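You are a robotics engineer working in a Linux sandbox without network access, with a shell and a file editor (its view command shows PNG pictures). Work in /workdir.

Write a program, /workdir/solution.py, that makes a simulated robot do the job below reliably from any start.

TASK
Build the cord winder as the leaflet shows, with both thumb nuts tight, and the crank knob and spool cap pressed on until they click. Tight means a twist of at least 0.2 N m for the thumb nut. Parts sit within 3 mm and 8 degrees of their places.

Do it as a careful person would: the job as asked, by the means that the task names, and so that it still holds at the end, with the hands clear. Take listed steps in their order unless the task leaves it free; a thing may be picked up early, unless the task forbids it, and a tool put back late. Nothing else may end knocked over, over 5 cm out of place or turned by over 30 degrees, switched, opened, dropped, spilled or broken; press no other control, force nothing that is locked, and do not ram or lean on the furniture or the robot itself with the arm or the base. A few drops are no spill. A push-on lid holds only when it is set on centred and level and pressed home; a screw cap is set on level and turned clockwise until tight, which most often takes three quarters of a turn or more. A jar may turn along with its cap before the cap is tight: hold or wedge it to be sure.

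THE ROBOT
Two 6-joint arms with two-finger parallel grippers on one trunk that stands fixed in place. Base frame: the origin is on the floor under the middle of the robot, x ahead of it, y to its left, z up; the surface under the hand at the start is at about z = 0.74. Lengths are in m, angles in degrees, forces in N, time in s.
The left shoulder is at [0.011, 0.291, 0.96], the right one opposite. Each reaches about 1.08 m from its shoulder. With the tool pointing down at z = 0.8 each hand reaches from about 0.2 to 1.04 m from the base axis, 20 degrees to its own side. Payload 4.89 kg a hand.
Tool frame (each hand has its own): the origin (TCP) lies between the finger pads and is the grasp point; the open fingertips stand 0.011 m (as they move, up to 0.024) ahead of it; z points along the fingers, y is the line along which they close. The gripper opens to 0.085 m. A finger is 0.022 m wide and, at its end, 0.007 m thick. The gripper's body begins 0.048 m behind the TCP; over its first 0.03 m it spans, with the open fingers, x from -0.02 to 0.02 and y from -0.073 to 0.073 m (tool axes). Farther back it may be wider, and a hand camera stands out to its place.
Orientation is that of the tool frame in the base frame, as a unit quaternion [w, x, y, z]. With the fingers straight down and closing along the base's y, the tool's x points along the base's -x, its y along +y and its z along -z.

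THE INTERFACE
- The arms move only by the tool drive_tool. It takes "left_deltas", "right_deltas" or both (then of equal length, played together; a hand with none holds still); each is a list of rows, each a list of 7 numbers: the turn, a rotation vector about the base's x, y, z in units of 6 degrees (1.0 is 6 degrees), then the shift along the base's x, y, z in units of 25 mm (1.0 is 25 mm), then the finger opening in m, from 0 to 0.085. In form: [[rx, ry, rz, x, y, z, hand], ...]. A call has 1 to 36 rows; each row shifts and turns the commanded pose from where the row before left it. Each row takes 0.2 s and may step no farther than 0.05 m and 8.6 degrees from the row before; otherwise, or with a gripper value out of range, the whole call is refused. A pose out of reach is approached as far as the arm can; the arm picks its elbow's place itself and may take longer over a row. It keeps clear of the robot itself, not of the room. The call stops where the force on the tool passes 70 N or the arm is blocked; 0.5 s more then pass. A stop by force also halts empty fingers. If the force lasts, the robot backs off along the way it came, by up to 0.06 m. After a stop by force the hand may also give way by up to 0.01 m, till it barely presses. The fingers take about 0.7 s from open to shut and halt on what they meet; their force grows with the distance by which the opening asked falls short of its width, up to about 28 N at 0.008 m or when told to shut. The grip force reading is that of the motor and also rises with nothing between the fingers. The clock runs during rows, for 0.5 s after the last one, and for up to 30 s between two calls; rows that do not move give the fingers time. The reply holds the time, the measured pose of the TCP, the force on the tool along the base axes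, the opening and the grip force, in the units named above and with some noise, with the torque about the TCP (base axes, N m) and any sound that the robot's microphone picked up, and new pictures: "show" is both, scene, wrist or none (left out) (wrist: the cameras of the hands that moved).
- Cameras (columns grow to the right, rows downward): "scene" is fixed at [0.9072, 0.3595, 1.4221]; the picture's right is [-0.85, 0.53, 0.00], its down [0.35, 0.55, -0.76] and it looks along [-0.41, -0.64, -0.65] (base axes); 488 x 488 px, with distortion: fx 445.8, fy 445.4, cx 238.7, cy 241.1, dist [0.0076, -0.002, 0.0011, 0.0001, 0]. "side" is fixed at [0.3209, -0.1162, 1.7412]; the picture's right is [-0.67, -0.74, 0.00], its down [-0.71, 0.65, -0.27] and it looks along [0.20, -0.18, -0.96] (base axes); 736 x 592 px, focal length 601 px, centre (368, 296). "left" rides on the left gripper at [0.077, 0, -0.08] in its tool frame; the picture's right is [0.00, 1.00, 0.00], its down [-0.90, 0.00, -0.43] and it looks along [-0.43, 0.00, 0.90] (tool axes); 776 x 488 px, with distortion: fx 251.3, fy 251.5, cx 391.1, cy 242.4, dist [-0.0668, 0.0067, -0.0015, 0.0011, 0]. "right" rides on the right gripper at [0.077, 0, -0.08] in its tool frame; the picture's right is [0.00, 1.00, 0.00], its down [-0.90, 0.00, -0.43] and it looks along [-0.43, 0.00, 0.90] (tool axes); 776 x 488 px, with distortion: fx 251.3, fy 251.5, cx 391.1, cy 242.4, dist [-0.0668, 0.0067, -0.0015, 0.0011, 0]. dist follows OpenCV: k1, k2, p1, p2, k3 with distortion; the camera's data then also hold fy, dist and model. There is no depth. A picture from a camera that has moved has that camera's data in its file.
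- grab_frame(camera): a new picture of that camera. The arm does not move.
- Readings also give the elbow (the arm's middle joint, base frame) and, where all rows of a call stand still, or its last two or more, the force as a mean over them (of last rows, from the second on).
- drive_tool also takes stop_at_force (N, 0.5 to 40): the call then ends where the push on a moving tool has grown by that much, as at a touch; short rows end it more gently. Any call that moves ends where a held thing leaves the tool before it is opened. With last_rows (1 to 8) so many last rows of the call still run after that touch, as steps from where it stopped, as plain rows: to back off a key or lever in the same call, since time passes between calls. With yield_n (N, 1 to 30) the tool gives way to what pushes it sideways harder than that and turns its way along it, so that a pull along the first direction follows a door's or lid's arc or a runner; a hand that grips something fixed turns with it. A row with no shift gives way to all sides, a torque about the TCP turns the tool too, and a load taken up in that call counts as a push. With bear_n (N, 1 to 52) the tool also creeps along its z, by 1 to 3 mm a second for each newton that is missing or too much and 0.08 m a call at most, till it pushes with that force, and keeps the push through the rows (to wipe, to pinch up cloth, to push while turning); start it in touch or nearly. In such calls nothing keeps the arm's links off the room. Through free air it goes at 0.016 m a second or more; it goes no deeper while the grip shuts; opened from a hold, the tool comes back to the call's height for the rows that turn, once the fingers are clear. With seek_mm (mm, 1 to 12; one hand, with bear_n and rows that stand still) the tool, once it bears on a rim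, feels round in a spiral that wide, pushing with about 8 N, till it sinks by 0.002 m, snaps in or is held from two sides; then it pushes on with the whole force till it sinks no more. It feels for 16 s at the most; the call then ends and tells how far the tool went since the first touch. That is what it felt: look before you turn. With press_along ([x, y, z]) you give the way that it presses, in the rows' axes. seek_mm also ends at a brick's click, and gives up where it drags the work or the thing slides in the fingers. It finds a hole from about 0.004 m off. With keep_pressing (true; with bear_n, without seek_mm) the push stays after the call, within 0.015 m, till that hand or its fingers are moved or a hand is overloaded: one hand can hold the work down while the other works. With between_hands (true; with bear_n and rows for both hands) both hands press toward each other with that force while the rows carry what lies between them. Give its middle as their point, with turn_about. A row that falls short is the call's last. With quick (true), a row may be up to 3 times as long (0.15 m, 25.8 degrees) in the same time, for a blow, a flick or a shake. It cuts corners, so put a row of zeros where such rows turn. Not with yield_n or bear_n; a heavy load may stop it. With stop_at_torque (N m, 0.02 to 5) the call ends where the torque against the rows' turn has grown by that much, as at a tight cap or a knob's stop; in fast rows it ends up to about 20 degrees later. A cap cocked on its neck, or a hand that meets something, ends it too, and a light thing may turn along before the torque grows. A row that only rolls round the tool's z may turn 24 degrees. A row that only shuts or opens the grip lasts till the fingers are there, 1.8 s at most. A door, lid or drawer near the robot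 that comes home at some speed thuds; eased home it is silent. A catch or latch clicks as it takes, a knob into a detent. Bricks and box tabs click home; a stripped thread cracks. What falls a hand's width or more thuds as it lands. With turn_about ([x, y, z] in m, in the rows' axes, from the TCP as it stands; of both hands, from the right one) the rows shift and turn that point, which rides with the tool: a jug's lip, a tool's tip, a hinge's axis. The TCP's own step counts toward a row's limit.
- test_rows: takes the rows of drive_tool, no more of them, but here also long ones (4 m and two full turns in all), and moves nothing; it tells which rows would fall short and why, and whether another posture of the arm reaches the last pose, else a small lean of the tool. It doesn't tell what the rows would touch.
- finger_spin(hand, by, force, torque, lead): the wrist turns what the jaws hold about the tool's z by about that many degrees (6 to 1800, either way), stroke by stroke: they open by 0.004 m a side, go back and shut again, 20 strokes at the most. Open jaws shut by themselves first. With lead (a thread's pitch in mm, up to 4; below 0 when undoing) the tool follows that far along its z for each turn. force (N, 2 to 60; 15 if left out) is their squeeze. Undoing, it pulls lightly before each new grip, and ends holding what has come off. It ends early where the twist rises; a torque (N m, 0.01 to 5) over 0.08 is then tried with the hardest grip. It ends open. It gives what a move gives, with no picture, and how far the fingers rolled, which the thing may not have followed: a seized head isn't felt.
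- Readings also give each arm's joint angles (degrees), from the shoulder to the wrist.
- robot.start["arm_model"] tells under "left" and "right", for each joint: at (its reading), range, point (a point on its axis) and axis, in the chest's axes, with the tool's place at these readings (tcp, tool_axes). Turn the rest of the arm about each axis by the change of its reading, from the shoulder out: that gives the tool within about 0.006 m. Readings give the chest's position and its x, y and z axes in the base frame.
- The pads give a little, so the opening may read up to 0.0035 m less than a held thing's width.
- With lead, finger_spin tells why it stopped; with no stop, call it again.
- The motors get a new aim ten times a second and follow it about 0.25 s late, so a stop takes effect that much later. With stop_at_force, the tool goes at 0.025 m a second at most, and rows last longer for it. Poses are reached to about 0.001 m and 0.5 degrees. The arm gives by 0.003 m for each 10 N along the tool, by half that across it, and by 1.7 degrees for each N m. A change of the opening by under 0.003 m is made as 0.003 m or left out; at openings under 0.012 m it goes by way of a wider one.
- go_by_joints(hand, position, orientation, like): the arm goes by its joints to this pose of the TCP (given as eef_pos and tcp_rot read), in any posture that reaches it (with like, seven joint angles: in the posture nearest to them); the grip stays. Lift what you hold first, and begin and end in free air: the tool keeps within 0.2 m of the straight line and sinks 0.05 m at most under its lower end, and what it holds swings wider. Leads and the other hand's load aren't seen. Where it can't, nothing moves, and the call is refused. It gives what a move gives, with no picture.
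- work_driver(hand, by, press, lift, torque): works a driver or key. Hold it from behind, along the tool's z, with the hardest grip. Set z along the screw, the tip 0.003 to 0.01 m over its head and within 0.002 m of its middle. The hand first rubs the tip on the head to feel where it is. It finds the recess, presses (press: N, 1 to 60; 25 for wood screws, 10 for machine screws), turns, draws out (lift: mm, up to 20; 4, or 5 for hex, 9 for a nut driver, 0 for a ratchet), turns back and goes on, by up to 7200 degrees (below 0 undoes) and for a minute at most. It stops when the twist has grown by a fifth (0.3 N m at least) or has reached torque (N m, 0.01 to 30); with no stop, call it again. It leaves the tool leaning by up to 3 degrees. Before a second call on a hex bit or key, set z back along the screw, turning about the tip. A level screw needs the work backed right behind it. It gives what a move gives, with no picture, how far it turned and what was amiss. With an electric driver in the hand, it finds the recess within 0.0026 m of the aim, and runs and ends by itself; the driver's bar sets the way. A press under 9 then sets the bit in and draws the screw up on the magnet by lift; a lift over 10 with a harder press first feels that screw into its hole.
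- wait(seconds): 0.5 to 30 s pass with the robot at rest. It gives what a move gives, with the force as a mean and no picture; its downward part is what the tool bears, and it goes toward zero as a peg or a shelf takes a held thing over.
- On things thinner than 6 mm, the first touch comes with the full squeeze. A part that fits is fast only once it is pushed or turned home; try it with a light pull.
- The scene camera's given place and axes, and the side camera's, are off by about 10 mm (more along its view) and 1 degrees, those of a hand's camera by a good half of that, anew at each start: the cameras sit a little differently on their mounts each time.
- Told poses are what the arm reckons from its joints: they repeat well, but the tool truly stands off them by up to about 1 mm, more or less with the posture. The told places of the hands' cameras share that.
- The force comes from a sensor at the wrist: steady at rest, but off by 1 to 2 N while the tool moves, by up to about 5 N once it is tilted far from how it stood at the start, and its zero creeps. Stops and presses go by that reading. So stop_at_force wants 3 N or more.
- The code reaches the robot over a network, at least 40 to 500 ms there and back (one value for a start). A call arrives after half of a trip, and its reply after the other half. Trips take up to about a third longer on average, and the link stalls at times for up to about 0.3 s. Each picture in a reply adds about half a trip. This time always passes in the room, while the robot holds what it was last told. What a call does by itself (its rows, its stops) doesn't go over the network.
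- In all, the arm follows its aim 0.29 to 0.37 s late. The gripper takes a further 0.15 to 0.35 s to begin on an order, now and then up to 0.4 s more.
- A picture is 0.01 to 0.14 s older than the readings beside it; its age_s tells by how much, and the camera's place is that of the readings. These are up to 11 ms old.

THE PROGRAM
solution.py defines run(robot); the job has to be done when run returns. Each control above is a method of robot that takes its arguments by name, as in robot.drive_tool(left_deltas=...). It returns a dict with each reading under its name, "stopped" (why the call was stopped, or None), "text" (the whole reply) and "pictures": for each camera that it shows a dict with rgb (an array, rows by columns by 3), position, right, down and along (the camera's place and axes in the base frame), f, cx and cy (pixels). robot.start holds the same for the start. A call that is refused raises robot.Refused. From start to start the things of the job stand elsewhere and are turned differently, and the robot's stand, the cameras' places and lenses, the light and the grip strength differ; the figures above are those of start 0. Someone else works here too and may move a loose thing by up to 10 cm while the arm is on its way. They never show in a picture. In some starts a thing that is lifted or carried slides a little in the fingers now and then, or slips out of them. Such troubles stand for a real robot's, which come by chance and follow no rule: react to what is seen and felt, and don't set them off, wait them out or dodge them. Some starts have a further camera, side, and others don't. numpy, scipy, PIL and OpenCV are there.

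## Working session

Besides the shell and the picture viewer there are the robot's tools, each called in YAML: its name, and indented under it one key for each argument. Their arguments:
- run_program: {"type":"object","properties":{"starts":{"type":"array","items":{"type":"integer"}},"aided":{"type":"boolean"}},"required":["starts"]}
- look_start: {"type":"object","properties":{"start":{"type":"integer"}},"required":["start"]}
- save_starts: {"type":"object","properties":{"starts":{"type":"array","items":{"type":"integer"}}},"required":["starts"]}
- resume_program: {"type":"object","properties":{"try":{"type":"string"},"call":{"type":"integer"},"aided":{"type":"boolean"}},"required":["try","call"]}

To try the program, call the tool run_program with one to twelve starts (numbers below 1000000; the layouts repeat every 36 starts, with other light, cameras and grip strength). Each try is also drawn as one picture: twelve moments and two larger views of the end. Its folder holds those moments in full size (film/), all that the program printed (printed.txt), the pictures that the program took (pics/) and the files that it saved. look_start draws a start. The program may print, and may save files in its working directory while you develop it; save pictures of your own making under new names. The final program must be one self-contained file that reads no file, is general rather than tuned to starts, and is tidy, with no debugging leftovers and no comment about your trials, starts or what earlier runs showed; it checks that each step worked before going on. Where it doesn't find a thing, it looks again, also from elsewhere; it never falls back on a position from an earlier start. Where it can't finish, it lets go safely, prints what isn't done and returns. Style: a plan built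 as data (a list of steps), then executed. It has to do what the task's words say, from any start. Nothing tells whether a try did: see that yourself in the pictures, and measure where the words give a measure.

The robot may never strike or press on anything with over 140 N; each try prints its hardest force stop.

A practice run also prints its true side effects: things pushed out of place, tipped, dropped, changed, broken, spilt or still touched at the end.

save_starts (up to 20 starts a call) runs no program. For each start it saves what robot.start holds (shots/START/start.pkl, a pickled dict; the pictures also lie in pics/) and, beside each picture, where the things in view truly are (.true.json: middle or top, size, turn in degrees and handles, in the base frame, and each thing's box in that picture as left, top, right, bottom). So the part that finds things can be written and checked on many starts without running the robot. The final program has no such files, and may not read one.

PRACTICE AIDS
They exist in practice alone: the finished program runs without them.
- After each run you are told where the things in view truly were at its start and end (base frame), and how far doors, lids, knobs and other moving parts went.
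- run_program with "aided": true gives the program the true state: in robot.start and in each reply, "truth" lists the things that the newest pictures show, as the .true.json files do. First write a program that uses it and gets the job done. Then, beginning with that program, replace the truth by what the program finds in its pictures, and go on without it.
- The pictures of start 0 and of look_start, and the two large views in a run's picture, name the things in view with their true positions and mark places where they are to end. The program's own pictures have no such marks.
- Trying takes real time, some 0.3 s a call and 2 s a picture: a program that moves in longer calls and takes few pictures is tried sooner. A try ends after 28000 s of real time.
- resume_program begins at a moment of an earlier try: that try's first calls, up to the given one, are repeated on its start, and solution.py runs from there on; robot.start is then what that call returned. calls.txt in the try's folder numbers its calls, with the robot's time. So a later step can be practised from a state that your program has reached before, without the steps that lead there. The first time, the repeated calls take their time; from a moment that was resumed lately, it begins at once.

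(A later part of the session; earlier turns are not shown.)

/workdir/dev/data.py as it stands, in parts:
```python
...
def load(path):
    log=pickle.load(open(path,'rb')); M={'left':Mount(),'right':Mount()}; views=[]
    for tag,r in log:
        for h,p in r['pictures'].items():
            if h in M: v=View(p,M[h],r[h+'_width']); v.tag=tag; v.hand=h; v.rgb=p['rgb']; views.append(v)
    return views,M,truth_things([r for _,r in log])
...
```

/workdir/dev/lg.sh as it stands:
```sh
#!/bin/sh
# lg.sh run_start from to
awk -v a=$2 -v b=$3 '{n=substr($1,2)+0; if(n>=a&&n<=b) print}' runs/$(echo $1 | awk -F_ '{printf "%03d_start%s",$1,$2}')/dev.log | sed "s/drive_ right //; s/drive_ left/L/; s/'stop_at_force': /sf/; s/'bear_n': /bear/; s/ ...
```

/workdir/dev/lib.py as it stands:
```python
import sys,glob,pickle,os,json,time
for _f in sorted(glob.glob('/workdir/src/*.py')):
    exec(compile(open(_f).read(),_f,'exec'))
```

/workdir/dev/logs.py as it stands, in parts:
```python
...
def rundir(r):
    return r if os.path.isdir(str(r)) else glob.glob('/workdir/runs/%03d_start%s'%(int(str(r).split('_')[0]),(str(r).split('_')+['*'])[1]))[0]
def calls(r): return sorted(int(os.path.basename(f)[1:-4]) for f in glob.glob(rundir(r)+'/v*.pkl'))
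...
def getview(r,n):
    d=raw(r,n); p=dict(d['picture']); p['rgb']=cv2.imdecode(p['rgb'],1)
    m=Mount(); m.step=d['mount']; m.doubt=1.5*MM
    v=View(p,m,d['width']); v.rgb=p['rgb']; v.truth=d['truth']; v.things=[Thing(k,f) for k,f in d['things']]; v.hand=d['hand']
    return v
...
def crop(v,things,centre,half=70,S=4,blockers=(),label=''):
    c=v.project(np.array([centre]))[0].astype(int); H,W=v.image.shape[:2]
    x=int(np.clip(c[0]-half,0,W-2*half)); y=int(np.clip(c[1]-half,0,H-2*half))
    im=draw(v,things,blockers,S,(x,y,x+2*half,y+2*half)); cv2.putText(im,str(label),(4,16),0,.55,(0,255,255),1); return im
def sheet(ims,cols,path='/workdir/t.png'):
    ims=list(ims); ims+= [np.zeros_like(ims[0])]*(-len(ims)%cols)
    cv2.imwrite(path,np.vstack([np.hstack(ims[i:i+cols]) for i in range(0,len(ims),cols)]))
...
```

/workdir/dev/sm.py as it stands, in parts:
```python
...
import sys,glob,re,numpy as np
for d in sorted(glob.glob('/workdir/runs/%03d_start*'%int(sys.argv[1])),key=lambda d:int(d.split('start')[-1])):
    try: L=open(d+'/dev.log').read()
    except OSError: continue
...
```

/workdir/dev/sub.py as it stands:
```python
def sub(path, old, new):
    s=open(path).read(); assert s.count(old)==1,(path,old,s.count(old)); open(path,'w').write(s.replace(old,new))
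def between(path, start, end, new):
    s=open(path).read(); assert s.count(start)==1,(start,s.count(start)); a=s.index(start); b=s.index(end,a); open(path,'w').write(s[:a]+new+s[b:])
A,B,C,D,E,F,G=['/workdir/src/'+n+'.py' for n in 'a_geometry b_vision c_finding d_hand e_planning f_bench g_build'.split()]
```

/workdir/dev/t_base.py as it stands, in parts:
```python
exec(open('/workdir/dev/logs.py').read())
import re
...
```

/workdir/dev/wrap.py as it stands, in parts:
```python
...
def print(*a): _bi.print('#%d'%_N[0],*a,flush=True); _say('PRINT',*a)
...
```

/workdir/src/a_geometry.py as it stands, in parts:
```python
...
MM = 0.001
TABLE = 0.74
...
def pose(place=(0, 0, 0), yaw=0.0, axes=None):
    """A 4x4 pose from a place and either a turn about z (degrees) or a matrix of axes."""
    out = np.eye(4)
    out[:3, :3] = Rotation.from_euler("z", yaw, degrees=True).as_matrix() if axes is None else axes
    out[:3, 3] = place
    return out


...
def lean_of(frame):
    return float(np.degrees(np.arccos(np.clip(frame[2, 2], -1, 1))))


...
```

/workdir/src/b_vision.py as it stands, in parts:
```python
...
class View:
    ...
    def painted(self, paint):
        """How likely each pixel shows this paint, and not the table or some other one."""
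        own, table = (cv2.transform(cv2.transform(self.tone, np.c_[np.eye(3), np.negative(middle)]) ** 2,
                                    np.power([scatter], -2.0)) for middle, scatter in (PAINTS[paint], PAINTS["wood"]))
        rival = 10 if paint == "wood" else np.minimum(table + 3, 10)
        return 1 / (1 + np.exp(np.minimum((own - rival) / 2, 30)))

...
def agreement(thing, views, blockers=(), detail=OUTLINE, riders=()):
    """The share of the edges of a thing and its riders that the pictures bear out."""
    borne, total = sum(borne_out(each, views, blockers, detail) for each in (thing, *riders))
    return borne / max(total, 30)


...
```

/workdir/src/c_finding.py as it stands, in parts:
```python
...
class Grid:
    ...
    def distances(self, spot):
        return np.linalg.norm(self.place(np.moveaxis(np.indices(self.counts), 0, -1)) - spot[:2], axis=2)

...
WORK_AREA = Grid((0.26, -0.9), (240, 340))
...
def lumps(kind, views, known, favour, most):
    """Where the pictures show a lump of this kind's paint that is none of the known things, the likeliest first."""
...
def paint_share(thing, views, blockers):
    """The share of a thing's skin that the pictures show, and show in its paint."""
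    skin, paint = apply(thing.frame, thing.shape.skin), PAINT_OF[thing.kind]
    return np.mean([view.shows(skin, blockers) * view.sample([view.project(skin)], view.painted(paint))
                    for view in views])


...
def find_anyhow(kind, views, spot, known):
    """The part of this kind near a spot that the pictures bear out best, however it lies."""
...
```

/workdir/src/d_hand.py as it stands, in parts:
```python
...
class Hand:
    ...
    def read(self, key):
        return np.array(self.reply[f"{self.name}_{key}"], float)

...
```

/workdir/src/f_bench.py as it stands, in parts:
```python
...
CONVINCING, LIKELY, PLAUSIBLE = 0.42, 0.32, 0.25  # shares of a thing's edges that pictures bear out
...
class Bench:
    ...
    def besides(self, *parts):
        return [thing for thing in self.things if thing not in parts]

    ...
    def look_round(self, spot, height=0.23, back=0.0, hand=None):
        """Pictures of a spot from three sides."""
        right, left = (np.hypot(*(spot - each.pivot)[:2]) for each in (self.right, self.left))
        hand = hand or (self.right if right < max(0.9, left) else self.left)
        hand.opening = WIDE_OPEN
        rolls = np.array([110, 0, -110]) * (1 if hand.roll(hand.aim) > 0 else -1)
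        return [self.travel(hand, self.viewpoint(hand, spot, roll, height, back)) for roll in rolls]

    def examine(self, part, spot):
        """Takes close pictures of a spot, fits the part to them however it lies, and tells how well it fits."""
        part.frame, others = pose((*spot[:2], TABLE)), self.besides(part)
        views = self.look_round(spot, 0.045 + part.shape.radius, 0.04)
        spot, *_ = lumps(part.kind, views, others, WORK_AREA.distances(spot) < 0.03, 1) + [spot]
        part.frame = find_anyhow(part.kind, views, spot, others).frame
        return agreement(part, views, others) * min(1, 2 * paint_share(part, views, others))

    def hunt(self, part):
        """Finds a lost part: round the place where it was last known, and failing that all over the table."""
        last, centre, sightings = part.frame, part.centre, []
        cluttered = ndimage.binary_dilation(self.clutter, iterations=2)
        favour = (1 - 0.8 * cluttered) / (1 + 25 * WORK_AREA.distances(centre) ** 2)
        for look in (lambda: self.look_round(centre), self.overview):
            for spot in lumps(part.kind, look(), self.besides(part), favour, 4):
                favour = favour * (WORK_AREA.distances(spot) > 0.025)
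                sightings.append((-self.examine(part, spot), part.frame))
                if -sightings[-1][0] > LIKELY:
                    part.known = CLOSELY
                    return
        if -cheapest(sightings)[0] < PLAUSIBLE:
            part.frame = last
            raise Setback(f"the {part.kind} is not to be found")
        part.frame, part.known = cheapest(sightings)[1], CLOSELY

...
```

run_program:
  starts: [36,37,39,42,45,50,52,57]
  aided: true

```text
start 36: the program ran to its end; ended at 2084 s after 545 calls; force stops 0; side effects: none; picture: runs/025_start36/film.png
truly, at the start (base frame, m): winder base middle [0.784, -0.299, 0.764], turned -89.0 degrees; large gear middle [0.496, -0.023, 0.758], turned -17.0 degrees; idler gear middle [0.676, -0.015, 0.745], turned -44.0 degrees; spindle gear middle [0.81, -0.112, 0.778], turned 169.0 degrees; gear bridge middle [0.53, -0.34, 0.745], turned 47.0 degrees; crank middle [0.689, -0.465, 0.755], turned 19.0 degrees; empty spool middle [0.543, -0.601, 0.76], turned -107.0 degrees; cord guide middle [0.541, -0.473, 0.766], turned -20.0 degrees; thumb nut middle [0.583, -0.121, 0.747], turned 88.0 degrees; thumb nut middle [0.642, 0.079, 0.747], turned -177.0 degrees; crank knob middle [0.64, -0.238, 0.754], turned 179.0 degrees; spool cap middle [0.685, -0.258, 0.747], turned 8.0 degrees; blue lock plunger middle [0.625, 0.295, 0.756], turned -108.0 degrees
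truly, at the end (base frame, m): winder base middle [0.784, -0.299, 0.764], turned -89.0 degrees; large gear middle [0.783, -0.252, 0.774], turned -89.0 degrees; idler gear middle [0.784, -0.299, 0.76], turned 99.0 degrees; spindle gear middle [0.785, -0.331, 0.793], turned 154.0 degrees; gear bridge middle [0.784, -0.282, 0.772], turned -89.0 degrees; crank middle [0.784, -0.235, 0.794], turned 91.0 degrees; empty spool middle [0.785, -0.332, 0.799], turned -31.0 degrees; cord guide middle [0.786, -0.414, 0.78], turned -89.0 degrees; thumb nut middle [0.782, -0.188, 0.784], turned -48.0 degrees; thumb nut middle [0.785, -0.376, 0.784], turned -78.0 degrees; crank knob middle [0.783, -0.215, 0.806], turned -21.0 degrees; spool cap middle [0.785, -0.331, 0.828], turned -3.0 degrees; nest plate middle [0.578, 0.555, 0.747], turned -92.0 degrees; green lock plunger middle [0.605, 0.365, 0.756], turned -84.0 degrees
#26 Setback: the large gear slipped from the fingers.
#87 Setback: the bridge is not where it was.
#105 Setback: the bridge slipped from the fingers.
#119 Setback: the fingers could not get round the bridge.
#159 Setback: the thumb nut slipped from the fingers.
#218 Setback: the thumb nut slipped from the fingers.
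#336 Setback: the crank slipped from the fingers.
#369 Setback: the crank knob slipped from the fingers.
#409 Setback: the spool slipped from the fingers.
#440 Setback: the spool cap slipped from the fingers.
#485 Setback: the spool cap is not where it was.
#517 Setback: the cord guide slipped from the fingers.
#543 The cord winder is built.

start 37: the program ran to its end; ended at 1680 s after 475 calls; force stops 0; side effects: none; picture: runs/025_start37/film.png
truly, at the start (base frame, m): winder base middle [0.808, -0.241, 0.764], turned 93.0 degrees; large gear middle [0.987, 0.057, 0.758], turned -38.0 degrees; idler gear middle [0.702, -0.074, 0.745], turned 84.0 degrees; spindle gear middle [0.63, -0.165, 0.778], turned 109.0 degrees; gear bridge middle [0.605, -0.229, 0.745], turned -4.0 degrees; crank middle [0.653, -0.542, 0.755], turned -11.0 degrees; empty spool middle [0.906, -0.312, 0.76], turned 154.0 degrees; cord guide middle [0.723, -0.462, 0.766], turned -154.0 degrees; thumb nut middle [0.785, -0.012, 0.747], turned -48.0 degrees; thumb nut middle [0.66, 0.122, 0.747], turned 104.0 degrees; crank knob middle [0.806, -0.593, 0.754], turned -104.0 degrees; spool cap middle [0.672, -0.32, 0.747], turned -12.0 degrees; blue lock plunger middle [0.725, 0.295, 0.756], turned -108.0 degrees; green lock plunger middle [0.705, 0.365, 0.756], turned -84.0 degrees; yellow lock plunger middle [0.805, 0.29, 0.756], turned -75.0 degrees
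truly, at the end (base frame, m): winder base middle [0.808, -0.241, 0.764], turned 93.0 degrees; large gear middle [0.81, -0.288, 0.774], turned 37.0 degrees; idler gear middle [0.808, -0.241, 0.76], turned 102.0 degrees; spindle gear middle [0.807, -0.209, 0.793], turned 91.0 degrees; gear bridge middle [0.809, -0.259, 0.772], turned 93.0 degrees; crank middle [0.812, -0.305, 0.794], turned -86.0 degrees; empty spool middle [0.807, -0.209, 0.799], turned -89.0 degrees; cord guide middle [0.803, -0.126, 0.78], turned -88.0 degrees; thumb nut middle [0.804, -0.164, 0.784], turned -178.0 degrees; thumb nut middle [0.813, -0.352, 0.784], turned -37.0 degrees; crank knob middle [0.813, -0.325, 0.806], turned -176.0 degrees; spool cap middle [0.807, -0.209, 0.828], turned 1.0 degrees; nest plate middle [0.678, 0.555, 0.747], turned -92.0 degrees
#27 Setback: the large gear slipped from the fingers.
#104 Setback: the bridge slipped from the fingers.
#135 Setback: the thumb nut slipped from the fingers.
#194 Setback: the thumb nut slipped from the fingers.
#298 Setback: the crank slipped from the fingers.
#339 Setback: the crank knob slipped from the fingers.
#385 Setback: the spool slipped from the fingers.
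#443 Setback: the cord guide slipped from the fingers.
#473 The cord winder is built.

start 39: the program ran to its end; ended at 1489 s after 448 calls; force stops 0; side effects: none; picture: runs/025_start39/film.png
truly, at the start (base frame, m): winder base middle [0.85, -0.299, 0.764], turned -101.0 degrees; large gear middle [0.822, -0.08, 0.758], turned -176.0 degrees; idler gear middle [0.716, -0.107, 0.745], turned -75.0 degrees; spindle gear middle [0.867, 0.096, 0.778], turned -165.0 degrees; gear bridge middle [0.638, -0.283, 0.745], turned 164.0 degrees; crank middle [0.808, -0.675, 0.755], turned -20.0 degrees; empty spool middle [0.66, -0.489, 0.76], turned -100.0 degrees; cord guide middle [0.82, -0.515, 0.766], turned 49.0 degrees; thumb nut middle [0.815, -0.012, 0.747], turned -167.0 degrees; thumb nut middle [0.906, -0.003, 0.747], turned -172.0 degrees; crank knob middle [0.72, -0.415, 0.754], turned 160.0 degrees; spool cap middle [0.697, -0.626, 0.747], turned 43.0 degrees; blue lock plunger middle [0.725, 0.295, 0.756], turned -108.0 degrees; green lock plunger middle [0.705, 0.365, 0.756], turned -84.0 degrees; yellow lock plunger middle [0.805, 0.29, 0.756], turned -75.0 degrees
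truly, at the end (base frame, m): winder base middle [0.848, -0.299, 0.764], turned -101.0 degrees; large gear middle [0.857, -0.253, 0.774], turned -102.0 degrees; idler gear middle [0.849, -0.298, 0.76], turned -92.0 degrees; spindle gear middle [0.842, -0.331, 0.793], turned -162.0 degrees; gear bridge middle [0.851, -0.283, 0.772], turned -101.0 degrees; crank middle [0.861, -0.237, 0.794], turned 78.0 degrees; empty spool middle [0.841, -0.331, 0.799], turned 18.0 degrees; cord guide middle [0.826, -0.412, 0.78], turned 78.0 degrees; thumb nut middle [0.87, -0.19, 0.784], turned -34.0 degrees; thumb nut middle [0.834, -0.375, 0.784], turned 1.0 degrees; crank knob middle [0.865, -0.217, 0.806], turned 153.0 degrees; spool cap middle [0.842, -0.331, 0.828], turned 81.0 degrees; nest plate middle [0.678, 0.555, 0.747], turned -92.0 degrees
#26 Setback: the large gear slipped from the fingers.
#70 Setback: the spindle gear slipped from the fingers.
#113 Setback: the idler gear slipped from the fingers.
#145 Setback: the thumb nut slipped from the fingers.
#208 Setback: the thumb nut slipped from the fingers.
#297 Setback: the crank slipped from the fingers.
#329 Setback: the crank knob slipped from the fingers.
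#359 Setback: the spool slipped from the fingers.
#390 Setback: the spool cap slipped from the fingers.
#420 Setback: the cord guide slipped from the fingers.
#446 The cord winder is built.

start 42: the program ran to its end; ended at 2040 s after 611 calls; force stops 0; side effects: none; picture: runs/025_start42/film.png
truly, at the start (base frame, m): winder base middle [0.81, -0.176, 0.764], turned -77.0 degrees; large gear middle [0.728, 0.053, 0.758], turned 106.0 degrees; idler gear middle [0.615, -0.221, 0.745], turned -110.0 degrees; spindle gear middle [0.975, 0.037, 0.778], turned -126.0 degrees; gear bridge middle [0.683, -0.145, 0.745], turned -92.0 degrees; crank middle [0.832, -0.552, 0.755], turned -123.0 degrees; empty spool middle [0.571, -0.412, 0.76], turned 135.0 degrees; cord guide middle [0.619, -0.316, 0.766], turned -83.0 degrees; thumb nut middle [0.526, -0.066, 0.747], turned 38.0 degrees; thumb nut middle [0.808, 0.035, 0.747], turned -88.0 degrees; crank knob middle [0.82, -0.38, 0.754], turned 54.0 degrees; spool cap middle [0.716, -0.398, 0.747], turned -176.0 degrees; blue lock plunger middle [0.725, 0.345, 0.756], turned -108.0 degrees; green lock plunger middle [0.705, 0.415, 0.756], turned -84.0 degrees; yellow lock plunger middle [0.805, 0.34, 0.756], turned -75.0 degrees
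truly, at the end (base frame, m): winder base middle [0.81, -0.176, 0.764], turned -77.0 degrees; large gear middle [0.799, -0.13, 0.774], turned 45.0 degrees; idler gear middle [0.81, -0.175, 0.76], turned -137.0 degrees; spindle gear middle [0.817, -0.207, 0.793], turned -138.0 degrees; gear bridge middle [0.806, -0.158, 0.772], turned -77.0 degrees; crank middle [0.796, -0.113, 0.794], turned 102.0 degrees; empty spool middle [0.817, -0.207, 0.799], turned 162.0 degrees; cord guide middle [0.836, -0.287, 0.78], turned -77.0 degrees; thumb nut middle [0.785, -0.068, 0.784], turned -19.0 degrees; thumb nut middle [0.827, -0.251, 0.784], turned 43.0 degrees; crank knob middle [0.791, -0.094, 0.806], turned 101.0 degrees; spool cap middle [0.817, -0.207, 0.828], turned -100.0 degrees; nest plate middle [0.678, 0.605, 0.747], turned -92.0 degrees
#26 Setback: the large gear slipped from the fingers.
#90 Setback: the idler gear slipped from the fingers.
#130 Setback: the bridge slipped from the fingers.
#144 Setback: the fingers could not get round the bridge.
#181 Setback: the thumb nut slipped from the fingers.
#212 Setback: the thumb nut slipped from the fingers.
#284 Setback: the thumb nut slipped from the fingers.
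#300 Setback: the thumb nut slipped from the fingers.
#432 Setback: the crank knob slipped from the fingers.
#471 Setback: the spool slipped from the fingers.
#514 Setback: the spool cap slipped from the fingers.
#574 Setback: the cord guide slipped from the fingers.
#609 The cord winder is built.

start 45: the program ran to its end; ended at 1238 s after 384 calls; force stops 0; side effects: none; picture: runs/025_start45/film.png
truly, at the start (base frame, m): winder base middle [0.625, -0.355, 0.764], turned -101.0 degrees; large gear middle [0.427, -0.176, 0.758], turned -120.0 degrees; idler gear middle [0.656, -0.16, 0.745], turned 0.0 degrees; spindle gear middle [0.749, -0.181, 0.778], turned 179.0 degrees; gear bridge middle [0.496, -0.447, 0.745], turned 91.0 degrees; crank middle [0.685, -0.664, 0.755], turned 151.0 degrees; empty spool middle [0.458, -0.7, 0.76], turned 176.0 degrees; cord guide middle [0.749, -0.603, 0.766], turned 23.0 degrees; thumb nut middle [0.797, -0.113, 0.747], turned -114.0 degrees; thumb nut middle [0.589, -0.146, 0.747], turned -147.0 degrees; crank knob middle [0.517, -0.308, 0.754], turned 154.0 degrees; spool cap middle [0.64, -0.555, 0.747], turned 59.0 degrees; blue lock plunger middle [0.575, 0.195, 0.756], turned -108.0 degrees; yellow lock plunger middle [0.655, 0.19, 0.756], turned -75.0 degrees; green lock plunger middle [0.555, 0.265, 0.756], turned -84.0 degrees; white lock plunger middle [0.635, 0.265, 0.756], turned -80.0 degrees
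truly, at the end (base frame, m): winder base middle [0.625, -0.356, 0.764], turned -101.0 degrees; large gear middle [0.634, -0.31, 0.774], turned -158.0 degrees; idler gear middle [0.625, -0.356, 0.76], turned 34.0 degrees; spindle gear middle [0.619, -0.387, 0.793], turned -100.0 degrees; gear bridge middle [0.629, -0.339, 0.772], turned -101.0 degrees; crank middle [0.638, -0.293, 0.794], turned 78.0 degrees; empty spool middle [0.619, -0.387, 0.799], turned -160.0 degrees; cord guide middle [0.602, -0.468, 0.78], turned 77.0 degrees; thumb nut middle [0.61, -0.431, 0.784], turned 16.0 degrees; thumb nut middle [0.647, -0.247, 0.784], turned -89.0 degrees; crank knob middle [0.642, -0.273, 0.806], turned 113.0 degrees; spool cap middle [0.619, -0.387, 0.828], turned 77.0 degrees; nest plate middle [0.528, 0.455, 0.747], turned -92.0 degrees; green lock plunger middle [0.555, 0.265, 0.756], turned -84.0 degrees
#26 Setback: the large gear slipped from the fingers.
#57 Setback: the spindle gear slipped from the fingers.
#120 Setback: the bridge slipped from the fingers.
#198 Setback: the thumb nut slipped from the fingers.
#301 Setback: the crank knob slipped from the fingers.
#331 Setback: the spool slipped from the fingers.
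#382 The cord winder is built.

start 50: the program ran to its end; ended at 1775 s after 476 calls; force stops 0; side effects: none; picture: runs/025_start50/film.png
truly, at the start (base frame, m): winder base middle [0.685, -0.313, 0.764], turned 177.0 degrees; large gear middle [0.618, -0.126, 0.758], turned 76.0 degrees; idler gear middle [0.641, -0.043, 0.745], turned -144.0 degrees; spindle gear middle [0.832, 0.086, 0.778], turned -176.0 degrees; gear bridge middle [0.665, -0.503, 0.745], turned 9.0 degrees; crank middle [0.609, -0.579, 0.755], turned 9.0 degrees; empty spool middle [0.822, -0.425, 0.76], turned 104.0 degrees; cord guide middle [0.667, -0.721, 0.766], turned -6.0 degrees; thumb nut middle [0.701, -0.189, 0.747], turned 43.0 degrees; thumb nut middle [0.773, 0.118, 0.747], turned 173.0 degrees; crank knob middle [0.784, -0.658, 0.754], turned -55.0 degrees; spool cap middle [0.601, -0.404, 0.747], turned -48.0 degrees; blue lock plunger middle [0.675, 0.245, 0.756], turned -108.0 degrees; yellow lock plunger middle [0.755, 0.24, 0.756], turned -75.0 degrees; green lock plunger middle [0.655, 0.315, 0.756], turned -84.0 degrees; white lock plunger middle [0.735, 0.315, 0.756], turned -80.0 degrees
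truly, at the end (base frame, m): winder base middle [0.685, -0.314, 0.764], turned 177.0 degrees; large gear middle [0.731, -0.316, 0.774], turned 177.0 degrees; idler gear middle [0.685, -0.314, 0.76], turned 134.0 degrees; spindle gear middle [0.653, -0.312, 0.793], turned 171.0 degrees; gear bridge middle [0.702, -0.315, 0.772], turned 177.0 degrees; crank middle [0.748, -0.318, 0.794], turned -5.0 degrees; empty spool middle [0.652, -0.313, 0.799], turned 51.0 degrees; cord guide middle [0.569, -0.309, 0.78], turned -2.0 degrees; thumb nut middle [0.796, -0.319, 0.784], turned -54.0 degrees; thumb nut middle [0.608, -0.31, 0.784], turned 69.0 degrees; crank knob middle [0.768, -0.32, 0.806], turned -78.0 degrees; spool cap middle [0.653, -0.312, 0.828], turned 69.0 degrees; nest plate middle [0.628, 0.505, 0.747], turned -92.0 degrees
#26 Setback: the large gear slipped from the fingers.
#58 Setback: the spindle gear slipped from the fingers.
#95 Setback: the idler gear slipped from the fingers.
#126 Setback: the bridge slipped from the fingers.
#141 Setback: the bridge has slid in the fingers.
#169 Setback: the thumb nut slipped from the fingers.
#230 Setback: the thumb nut slipped from the fingers.
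#246 Setback: the thumb nut slipped from the fingers.
#335 Setback: the crank slipped from the fingers.
#376 Setback: the crank knob slipped from the fingers.
#419 Setback: the spool cap slipped from the fingers.
#448 Setback: the cord guide slipped from the fingers.
#474 The cord winder is built.

start 52: the program ran to its end; ended at 1683 s after 489 calls; force stops 0; side effects: none; picture: runs/025_start52/film.png
truly, at the start (base frame, m): winder base middle [0.761, -0.245, 0.764], turned -89.0 degrees; large gear middle [0.596, -0.185, 0.758], turned 165.0 degrees; idler gear middle [0.794, 0.047, 0.745], turned 170.0 degrees; spindle gear middle [0.856, -0.163, 0.778], turned -73.0 degrees; gear bridge middle [0.504, -0.021, 0.745], turned 90.0 degrees; crank middle [0.575, -0.452, 0.755], turned -98.0 degrees; empty spool middle [0.713, -0.489, 0.76], turned -44.0 degrees; cord guide middle [0.622, -0.448, 0.766], turned 14.0 degrees; thumb nut middle [0.714, -0.05, 0.747], turned 12.0 degrees; thumb nut middle [0.735, 0.098, 0.747], turned -100.0 degrees; crank knob middle [0.816, -0.481, 0.754], turned -121.0 degrees; spool cap middle [0.802, -0.556, 0.747], turned 71.0 degrees; blue lock plunger middle [0.675, 0.345, 0.756], turned -108.0 degrees
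truly, at the end (base frame, m): winder base middle [0.762, -0.245, 0.764], turned -89.0 degrees; large gear middle [0.76, -0.198, 0.774], turned 149.0 degrees; idler gear middle [0.762, -0.244, 0.76], turned 155.0 degrees; spindle gear middle [0.763, -0.277, 0.793], turned 146.0 degrees; gear bridge middle [0.761, -0.227, 0.772], turned -89.0 degrees; crank middle [0.76, -0.181, 0.794], turned 91.0 degrees; empty spool middle [0.763, -0.277, 0.799], turned -34.0 degrees; cord guide middle [0.764, -0.36, 0.78], turned 91.0 degrees; thumb nut middle [0.759, -0.134, 0.784], turned -137.0 degrees; thumb nut middle [0.763, -0.322, 0.784], turned -95.0 degrees; crank knob middle [0.76, -0.16, 0.806], turned -41.0 degrees; spool cap middle [0.763, -0.277, 0.828], turned 76.0 degrees; nest plate middle [0.628, 0.605, 0.747], turned -92.0 degrees; green lock plunger middle [0.655, 0.415, 0.756], turned -84.0 degrees
#26 Setback: the large gear slipped from the fingers.
#59 Setback: the spindle gear slipped from the fingers.
#90 Setback: the spindle gear slipped from the fingers.
#153 Setback: the bridge slipped from the fingers.
#311 Setback: the crank slipped from the fingers.
#359 Setback: the crank knob slipped from the fingers.
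#398 Setback: the spool slipped from the fingers.
#431 Setback: the spool cap slipped from the fingers.
#461 Setback: the cord guide slipped from the fingers.
#487 The cord winder is built.

start 57: the program ran to its end; ended at 1822 s after 523 calls; force stops 0; side effects: none; picture: runs/025_start57/film.png
truly, at the start (base frame, m): winder base middle [0.79, -0.22, 0.764], turned -90.0 degrees; large gear middle [0.732, 0.007, 0.758], turned 85.0 degrees; idler gear middle [0.883, -0.182, 0.745], turned 20.0 degrees; spindle gear middle [0.972, 0.056, 0.778], turned -161.0 degrees; gear bridge middle [0.617, -0.137, 0.745], turned -33.0 degrees; crank middle [0.861, -0.493, 0.755], turned 151.0 degrees; empty spool middle [0.557, -0.281, 0.76], turned -158.0 degrees; cord guide middle [0.702, -0.561, 0.766], turned -66.0 degrees; thumb nut middle [0.823, 0.14, 0.747], turned -39.0 degrees; thumb nut middle [0.886, -0.289, 0.747], turned 158.0 degrees; crank knob middle [0.984, -0.453, 0.754], turned -140.0 degrees; spool cap middle [0.875, -0.395, 0.747], turned -113.0 degrees; blue lock plunger middle [0.725, 0.345, 0.756], turned -108.0 degrees; green lock plunger middle [0.705, 0.415, 0.756], turned -84.0 degrees; yellow lock plunger middle [0.805, 0.34, 0.756], turned -75.0 degrees
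truly, at the end (base frame, m): winder base middle [0.79, -0.22, 0.764], turned -90.0 degrees; large gear middle [0.791, -0.173, 0.774], turned 88.0 degrees; idler gear middle [0.79, -0.219, 0.76], turned 117.0 degrees; spindle gear middle [0.791, -0.252, 0.793], turned 148.0 degrees; gear bridge middle [0.791, -0.203, 0.772], turned -90.0 degrees; crank middle [0.791, -0.156, 0.794], turned 89.0 degrees; empty spool middle [0.791, -0.253, 0.799], turned 28.0 degrees; cord guide middle [0.79, -0.335, 0.78], turned -91.0 degrees; thumb nut middle [0.79, -0.297, 0.784], turned 5.0 degrees; thumb nut middle [0.791, -0.109, 0.784], turned -14.0 degrees; crank knob middle [0.792, -0.136, 0.806], turned -99.0 degrees; spool cap middle [0.791, -0.252, 0.828], turned 52.0 degrees; nest plate middle [0.678, 0.605, 0.747], turned -92.0 degrees
#24 Setback: the large gear slipped from the fingers.
#56 Setback: the spindle gear slipped from the fingers.
#87 Setback: the idler gear is not where it was.
#105 Setback: the idler gear slipped from the fingers.
#158 Setback: the thumb nut slipped from the fingers.
#224 Setback: the thumb nut slipped from the fingers.
#240 Setback: the thumb nut has slid in the fingers.
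#325 Setback: the crank slipped from the fingers.
#373 Setback: the crank knob slipped from the fingers.
#405 Setback: the spool slipped from the fingers.
#435 Setback: the spool cap slipped from the fingers.
#495 Setback: the cord guide slipped from the fingers.
#521 The cord winder is built.
```

```bash
cd /workdir; export OMP_NUM_THREADS=1 OPENBLAS_NUM_THREADS=1; python dev/sm.py 25 | grep -v examined | cut -c1-200; cat > dev/ex.py <<'EOF'
# ex.py run: examinations that were wrong or weak, and the tilts of all parts in the last pictures
import sys,glob,re,numpy as np,pickle,os
for d in sorted(glob.glob('/workdir/runs/%03d_start*'%int(sys.argv[1])),key=lambda d:int(d.split('start')[-1])):
    L=open(d+'/dev.log').read(); n=0
    for m in re.finditer(r'#(\d+) t\d+  examined ([a-z ]+) \[.*?\] -> \[(.*?)\] lean (\d+) agr ([\d.]+) (?:true\[(.*?)\] tilt (\d+))?',L):
        n+=1; e=np.array((m.group(6) or '99').split(),float); t=int(m.group(7) or 0); l=int(m.group(4))
        if np.abs(e).max()>2.5 or min(abs(l-t),abs(180-l-t) if m.group(2) in('bridge','spool','idler gear') else 99)>6 or float(m.group(5))<.4: print('  ',d[-2:],re.sub(' +',' ',m.group(0)))
    vs=sorted(glob.glob(d+'/v*.pkl'),key=lambda f:int(os.path.basename(f)[1:-4]))[-3:]
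    T={}
    for f in vs:
        for t in pickle.load(open(f,'rb'))['truth'] or []:
            if t['tilt']>1 and 'plunger' not in t['name'] and 'bobbin' not in t['name']: T[t['name']]=t['tilt']
    print(d.split('/')[-1],n,'examinations; tilts',T)
EOF
python dev/ex.py 25
```

```text
025_start36 base min 0.49 max [1.  0.5 0.1] recog 0.5 thumb nut 245 | held 0.36 thumb nut 247 | conf 0.47 spindle gear 70
    wiggles {} tight TTTT ran ['1920', '2100'] thumb ['True clicked True'] rss 252
     #87 t315 recognise bridge SETBACK [-0.1 2.3 -0. ] 0.04
     #485 t1820 recognise spool cap SETBACK [-1.8 0.5 0. ] 0.05
025_start37 base min 0.54 max [1.2 0.6 0.1] recog 0.48 large gear 21 | held 0.31 large gear 23 | conf 0.61 spindle gear 82
    wiggles {'idler gear': 1, 'thumb nut': 1, 'cord guide': 2} tight TTTT ran ['1920', '2000'] thumb [] rss 258
025_start39 base min 0.52 max [1.  0.7 0.5] recog 0.43 spindle gear 63 | held 0.42 spindle gear 66 | conf 0.55 spindle gear 104
    wiggles {'large gear': 1, 'spindle gear': 1, 'thumb nut': 1} tight TTTT ran ['1920', '2000'] thumb [] rss 260
     #111 t414 drive_ right {} [ 849.2 -299.5 844.1] F [-0.1 0.3 0.2] w57.3 heard: thud
025_start42 base min 0.50 max [0.8 1.1 0.4] recog 0.43 thumb nut 327 | held 0.34 spindle gear 63 | conf 0.56 spindle gear 81
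    wiggles {'bridge': 3, 'thumb nut': 2, 'spool': 1} tight TTTT ran ['1920', '2000'] thumb [] rss 250
025_start45 base min 0.47 max [0.8 0.8 0.6] recog 0.49 thumb nut 210 | held 0.38 spindle gear 53 | conf 0.48 spindle gear 96
    wiggles {'spindle gear': 1, 'idler gear': 1, 'bridge': 1, 'thumb nut': 3} tight TTTT ran ['1920', '2000'] thumb [] rss 244
025_start50 base min 0.40 max [0.8 0.8 0.3] recog 0.41 spindle gear 52 | held 0.2 spindle gear 54 | conf 0.45 spindle gear 88
    wiggles {'spindle gear': 1, 'thumb nut': 3} tight TTTT ran ['1920', '1976'] thumb [] rss 252
     #141 t601 hold False [ 0. 0. -2. 0. 0. 0.] 0.48
025_start52 base min 0.45 max [1.1 0.7 0.6] recog 0.51 spindle gear 102 | held 0.4 spindle gear 88 | conf 0.48 spindle gear 129
    wiggles {'large gear': 1, 'spindle gear': 1, 'idler gear': 1, 'bridge': 1, 'thumb nut': 3, 'spool': 1} tight TTTT ran ['1920', '2000'] thumb [] rss 255
025_start57 base min 0.49 max [0.9 1.  0.3] recog 0.42 spindle gear 49 | held 0.43 spool cap 464 | conf 0.51 spindle gear 84
    wiggles {'thumb nut': 4} tight TTTT ran ['1920', '2000'] thumb [] rss 260
     #57 t230 hold False [-0.1 -0.8 -0. 0. 0. -2.2] 0.12
     #87 t343 recognise idler gear SETBACK [-1.2 -0.1 -0.9] 0.05
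     #240 t885 hold False [ 0. -0. 3. 0. 0. 0.] 0.20
   36 #449 t1597 examined spool cap [ 786. -334. 824.] -> [ 794.1 -372.6 786.6] lean 80 agr 0.07 true[-9.1 40.6 42.4] tilt 0
   36 #452 t1621 examined spool cap [ 834. -394. 752.] -> [ 842.4 -390.2 766.2] lean 85 agr 0.14 true[-57.4 58.2 62.8] tilt 0
   36 #455 t1645 examined spool cap [ 830. -362. 752.] -> [ 838.4 -404.7 753.6] lean 100 agr 0.29 true[-53.4 72.7 75.4] tilt 0
   36 #458 t1670 examined spool cap [ 826. -330. 746.] -> [ 838.7 -370.1 753.4] lean 75 agr 0.23 true[-53.7 38.1 75.6] tilt 0
   36 #475 t1737 examined spool cap [ 782. -254. 776.] -> [ 793.3 -268.7 751.8] lean 90 agr 0.00 true[ -8.3 -63.3 77.2] tilt 0
   36 #478 t1760 examined spool cap [1070. -474. 758.] -> [1029. -472.4 749.1] lean 92 agr 0.00 true[-244. 140.4 79.9] tilt 0
   36 #481 t1782 examined spool cap [1074. -506. 758.] -> [1037.6 -507.4 750. ] lean 85 agr 0.00 true[-252.6 175.4 79. ] tilt 0
   36 #484 t1803 examined spool cap [1038. -482. 800.] -> [ 998.9 -471.4 753.2] lean 60 agr 0.09 true[-213.9 139.4 75.8] tilt 0
   36 #495 t1863 examined spool cap [ 834. -398. 746.] -> [ 839.7 -394.5 749.9] lean 89 agr 0.16 true[-54.7 62.5 79.1] tilt 0
   36 #498 t1887 examined spool cap [ 830. -366. 746.] -> [ 838.3 -411.1 753. ] lean 101 agr 0.29 true[-53.3 79.1 76. ] tilt 0
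   36 #501 t1911 examined spool cap [ 834. -334. 746.] -> [ 838.8 -372.8 764.1] lean 97 agr 0.23 true[-53.8 40.8 64.9] tilt 0
025_start36 24 examinations; tilts {'crank': 3, 'crank knob': 3}
   37 #39 t168 examined large gear [854. 58. 746.] -> [852.4 58.2 762.1] lean 0 agr 0.53 true[ 1.6 -0.2 -4.1] tilt 0
025_start37 12 examinations; tilts {'crank': 3, 'empty spool': 180, 'crank knob': 3}
025_start39 10 examinations; tilts {'crank': 3, 'crank knob': 3}
025_start42 16 examinations; tilts {'crank': 3, 'crank knob': 3}
025_start45 7 examinations; tilts {'crank': 3, 'crank knob': 3}
025_start50 11 examinations; tilts {'crank': 3, 'crank knob': 3}
025_start52 12 examinations; tilts {'crank': 3, 'crank knob': 3}
025_start57 14 examinations; tilts {'crank': 3, 'empty spool': 180, 'crank knob': 3}
```

```bash
cd /workdir && sh dev/lg.sh 25_36 436 516 140 | grep -v "base \["
```

```text
#436 t1550 held spool cap w23.7 [ 0.5 -0.3 0.8 0. -0.2 0.3] 0.58
#439 t1558 DROP spool cap 14 18 [ 783.2 -331.7 868.7] w0.0
#440 t1559 PRINT Setback: the spool cap slipped from the fingers.
#449 t1597 examined spool cap [ 786. -334. 824.] -> [ 794.1 -372.6 786.6] lean 80 agr 0.07 true[-9.1 40.6 42.4] tilt 0
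#452 t1621 examined spool cap [ 834. -394. 752.] -> [ 842.4 -390.2 766.2] lean 85 agr 0.14 true[-57.4 58.2 62.8] tilt 0
#455 t1645 examined spool cap [ 830. -362. 752.] -> [ 838.4 -404.7 753.6] lean 100 agr 0.29 true[-53.4 72.7 75.4] tilt 0
#458 t1670 examined spool cap [ 826. -330. 746.] -> [ 838.7 -370.1 753.4] lean 75 agr 0.23 true[-53.7 38.1 75.6] tilt 0
#475 t1737 examined spool cap [ 782. -254. 776.] -> [ 793.3 -268.7 751.8] lean 90 agr 0.00 true[ -8.3 -63.3 77.2] tilt 0
#478 t1760 examined spool cap [1070. -474. 758.] -> [1029. -472.4 749.1] lean 92 agr 0.00 true[-244. 140.4 79.9] tilt 0
#481 t1782 examined spool cap [1074. -506. 758.] -> [1037.6 -507.4 750. ] lean 85 agr 0.00 true[-252.6 175.4 79. ] tilt 0
#484 t1803 examined spool cap [1038. -482. 800.] -> [ 998.9 -471.4 753.2] lean 60 agr 0.09 true[-213.9 139.4 75.8] tilt 0
#484 t1803 grasp spool cap right drawback 34 lean 32 roll 13
#485 t1820 recognise spool cap SETBACK [-1.8 0.5 0. ] 0.05
#485 t1820 PRINT Setback: the spool cap is not where it was.
#495 t1863 examined spool cap [ 834. -398. 746.] -> [ 839.7 -394.5 749.9] lean 89 agr 0.16 true[-54.7 62.5 79.1] tilt 0
#498 t1887 examined spool cap [ 830. -366. 746.] -> [ 838.3 -411.1 753. ] lean 101 agr 0.29 true[-53.3 79.1 76. ] tilt 0
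#501 t1911 examined spool cap [ 834. -334. 746.] -> [ 838.8 -372.8 764.1] lean 97 agr 0.23 true[-53.8 40.8 64.9] tilt 0
#504 t1937 examined spool cap [ 782. -334. 824.] -> [ 784.2 -331.9 828.7] lean 0 agr 0.41 true[ 0.8 -0.1 0.3] tilt 0
#508 t1960 {sf36} [ 784.7 -331.5 857.3] F [-2.3 1.3 25.3] w0.0 heard: snap
#508 t1960 thumb True clicked True
#508 t1960 STEP put_on cord guide cpu 452 rss 248
#509 t1961 grasp cord guide right drawback 0 lean 0 roll 3
#510 t1966 recognise cord guide [-0.2 -0.7 -0.4] 0.64
#510 t1966 grasp cord guide right drawback 0 lean 0 roll 2
#511 t1969 recognise cord guide [ 0.1 0.3 -0.3] 0.67
#512 t1973 {sf6} [ 540.6 -472.7 768.1] F [0.1 0.5 0.3] w48.1 
#513 t1975 held cord guide w23.9 [-0.5 0. 0.3 0. -0. -1.1] 0.57
#516 t1980 DROP cord guide 9 22 [ 685.4 -438.2 814.1] w0.0
```

```bash
cd /workdir && export OMP_NUM_THREADS=1 OPENBLAS_NUM_THREADS=1 && cat dev/data.py | head -8; cat > /tmp/a.py <<'EOF'
exec(open('/workdir/dev/logs.py').read())
r='25_36'; cs=calls(r); i=cs.index(449)
views=[getview(r,n) for n in cs[i-2:i+1]]
others=[t for t in views[-1].things if t.kind!='spool cap']
spot=np.array([.786,-.334,.824])
L=lumps('spool cap',views,others,WORK_AREA.distances(spot)<0.03,3); print(np.array(L)*1000)
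p=find_anyhow('spool cap',views,spot,others); print(p.middle*1000,lean_of(p.frame),agreement(p,views,others),paint_share(p,views,others))
ims=[crop(v,[p],spot,half=100,S=2) for v in views]
for v in views:
    v.rgb=np.uint8(255*v.painted('black'))[...,None].repeat(3,2); v.image=np.float32(v.rgb)
ims+=[crop(v,[],spot,half=100,S=2) for v in views]
sheet(ims,3)
EOF
python /tmp/a.py
```

```text
exec(open('/workdir/dev/lib.py').read())
NAMES={'winder base':'base','gear bridge':'bridge','empty spool':'spool'}
def truth_things(replies):
    T={}
    for r in replies:
        for t in r.get('truth',[]): T[(t['name'],tuple(t['centre']))]=t
    out=[]
    for t in T.values():
[[ 794. -362.  770.]
 [ 790. -330.  746.]]
[ 784.3 -332.1  828.8] 0.12231808729655047 0.5547288217593797 0.3404938
```

View /workdir/t.png

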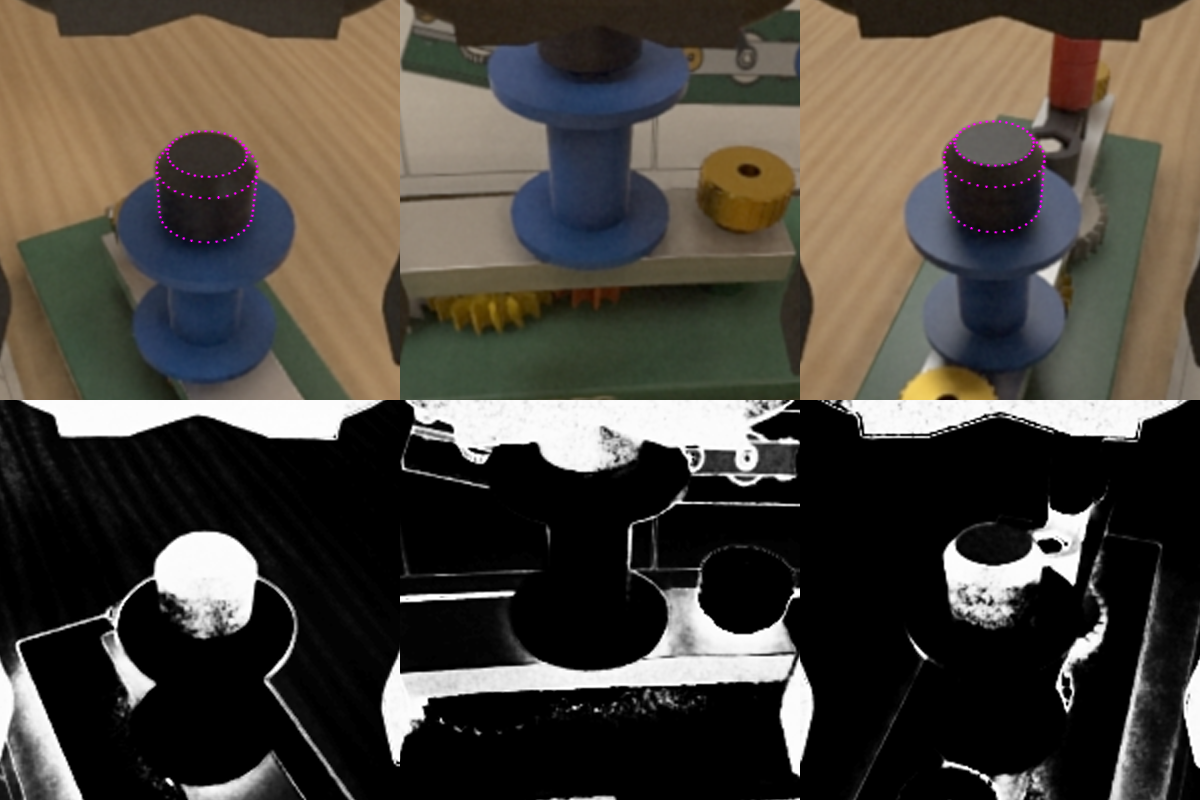

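```bash
cd /workdir && export OMP_NUM_THREADS=1 OPENBLAS_NUM_THREADS=1 && cat > /tmp/a.py <<'EOF'
exec(open('/workdir/dev/logs.py').read())
ims=[]
for r in ('25_37','25_57'):
    L=open(rundir(r)+'/dev.log').read()
    ns=[int(m) for m in re.findall(r'#(\d+) t\d+  recognise spool  ',L)]
    for n in (ns[0],ns[1],ns[-2],ns[-1]):
        v=getview(r,n); t=[t for t in v.things if t.kind=='spool'][0]
        T=[x['tilt'] for x in v.truth if x['name']=='empty spool']
        ims.append(crop(v,[],t.middle,half=53,S=3,label='%s #%d tilt %s'%(r,n,T)))
sheet(ims,4)
EOF
python /tmp/a.py
```

```text
(no output)
```

View /workdir/t.png

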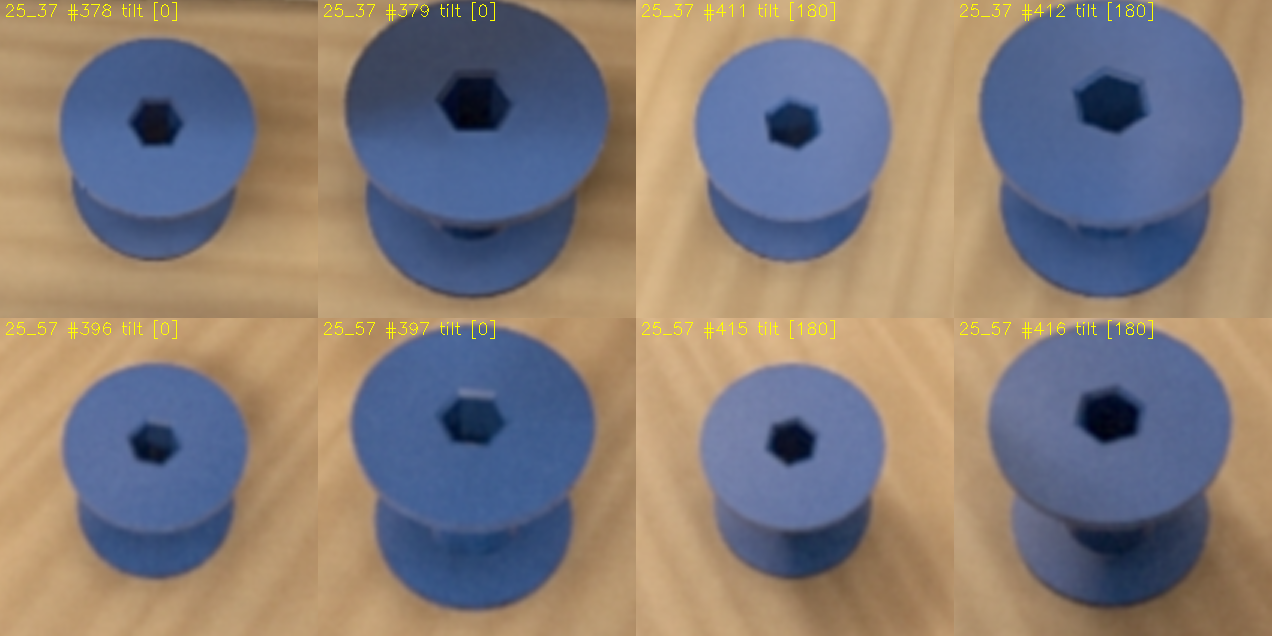

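```bash
cd /workdir && cat > /tmp/e.py <<'EOF'
exec(open('dev/sub.py').read())
between(F,'''    def examine(self, part, spot):''','''    def hunt(self, part):''','''    def examine(self, part, spot):
        """Takes close pictures of a spot, fits the part to them however it lies, and tells how well it fits."""
        part.frame, others, fits = pose(spot), self.besides(part), []
        views = self.look_round(spot, 0.04 + part.shape.radius + spot[2] - TABLE, 0.04)
        for place in lumps(part.kind, views, others, WORK_AREA.distances(spot) < 0.03, 1) + [spot]:
            found = find_anyhow(part.kind, views, place, others)
            fits.append((agreement(found, views, others) * min(1, 2 * paint_share(found, views, others)), found.frame))
            if fits[-1][0] > CONVINCING:
                break
        merit, part.frame = max(fits, key=lambda outcome: outcome[0])
        return merit

''')
sub(F,'''                if -sightings[-1][0] > LIKELY:
''','''                if -sightings[-1][0] > (LIKELY if np.linalg.norm(part.centre - centre) > 10 * MM else CONVINCING):
''')
EOF
python /tmp/e.py; awk 'length>120' src/*.py; sed -n '/def examine/,/def loose/p' src/f_bench.py
```

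```text
    def examine(self, part, spot):
        """Takes close pictures of a spot, fits the part to them however it lies, and tells how well it fits."""
        part.frame, others, fits = pose(spot), self.besides(part), []
        views = self.look_round(spot, 0.04 + part.shape.radius + spot[2] - TABLE, 0.04)
        for place in lumps(part.kind, views, others, WORK_AREA.distances(spot) < 0.03, 1) + [spot]:
            found = find_anyhow(part.kind, views, place, others)
            fits.append((agreement(found, views, others) * min(1, 2 * paint_share(found, views, others)), found.frame))
            if fits[-1][0] > CONVINCING:
                break
        merit, part.frame = max(fits, key=lambda outcome: outcome[0])
        return merit

    def hunt(self, part):
        """Finds a lost part: round the place where it was last known, and failing that all over the table."""
        last, centre, sightings = part.frame, part.centre, []
        cluttered = ndimage.binary_dilation(self.clutter, iterations=2)
        favour = (1 - 0.8 * cluttered) / (1 + 25 * WORK_AREA.distances(centre) ** 2)
        for look in (lambda: self.look_round(centre), self.overview):
            for spot in lumps(part.kind, look(), self.besides(part), favour, 4):
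                favour = favour * (WORK_AREA.distances(spot) > 0.025)
                sightings.append((-self.examine(part, spot), part.frame))
                if -sightings[-1][0] > (LIKELY if np.linalg.norm(part.centre - centre) > 10 * MM else CONVINCING):
                    part.known = CLOSELY
                    return
        if -cheapest(sightings)[0] < PLAUSIBLE:
            part.frame = last
            raise Setback(f"the {part.kind} is not to be found")
        part.frame, part.known = cheapest(sightings)[1], CLOSELY

    def loose(self, kind):
```

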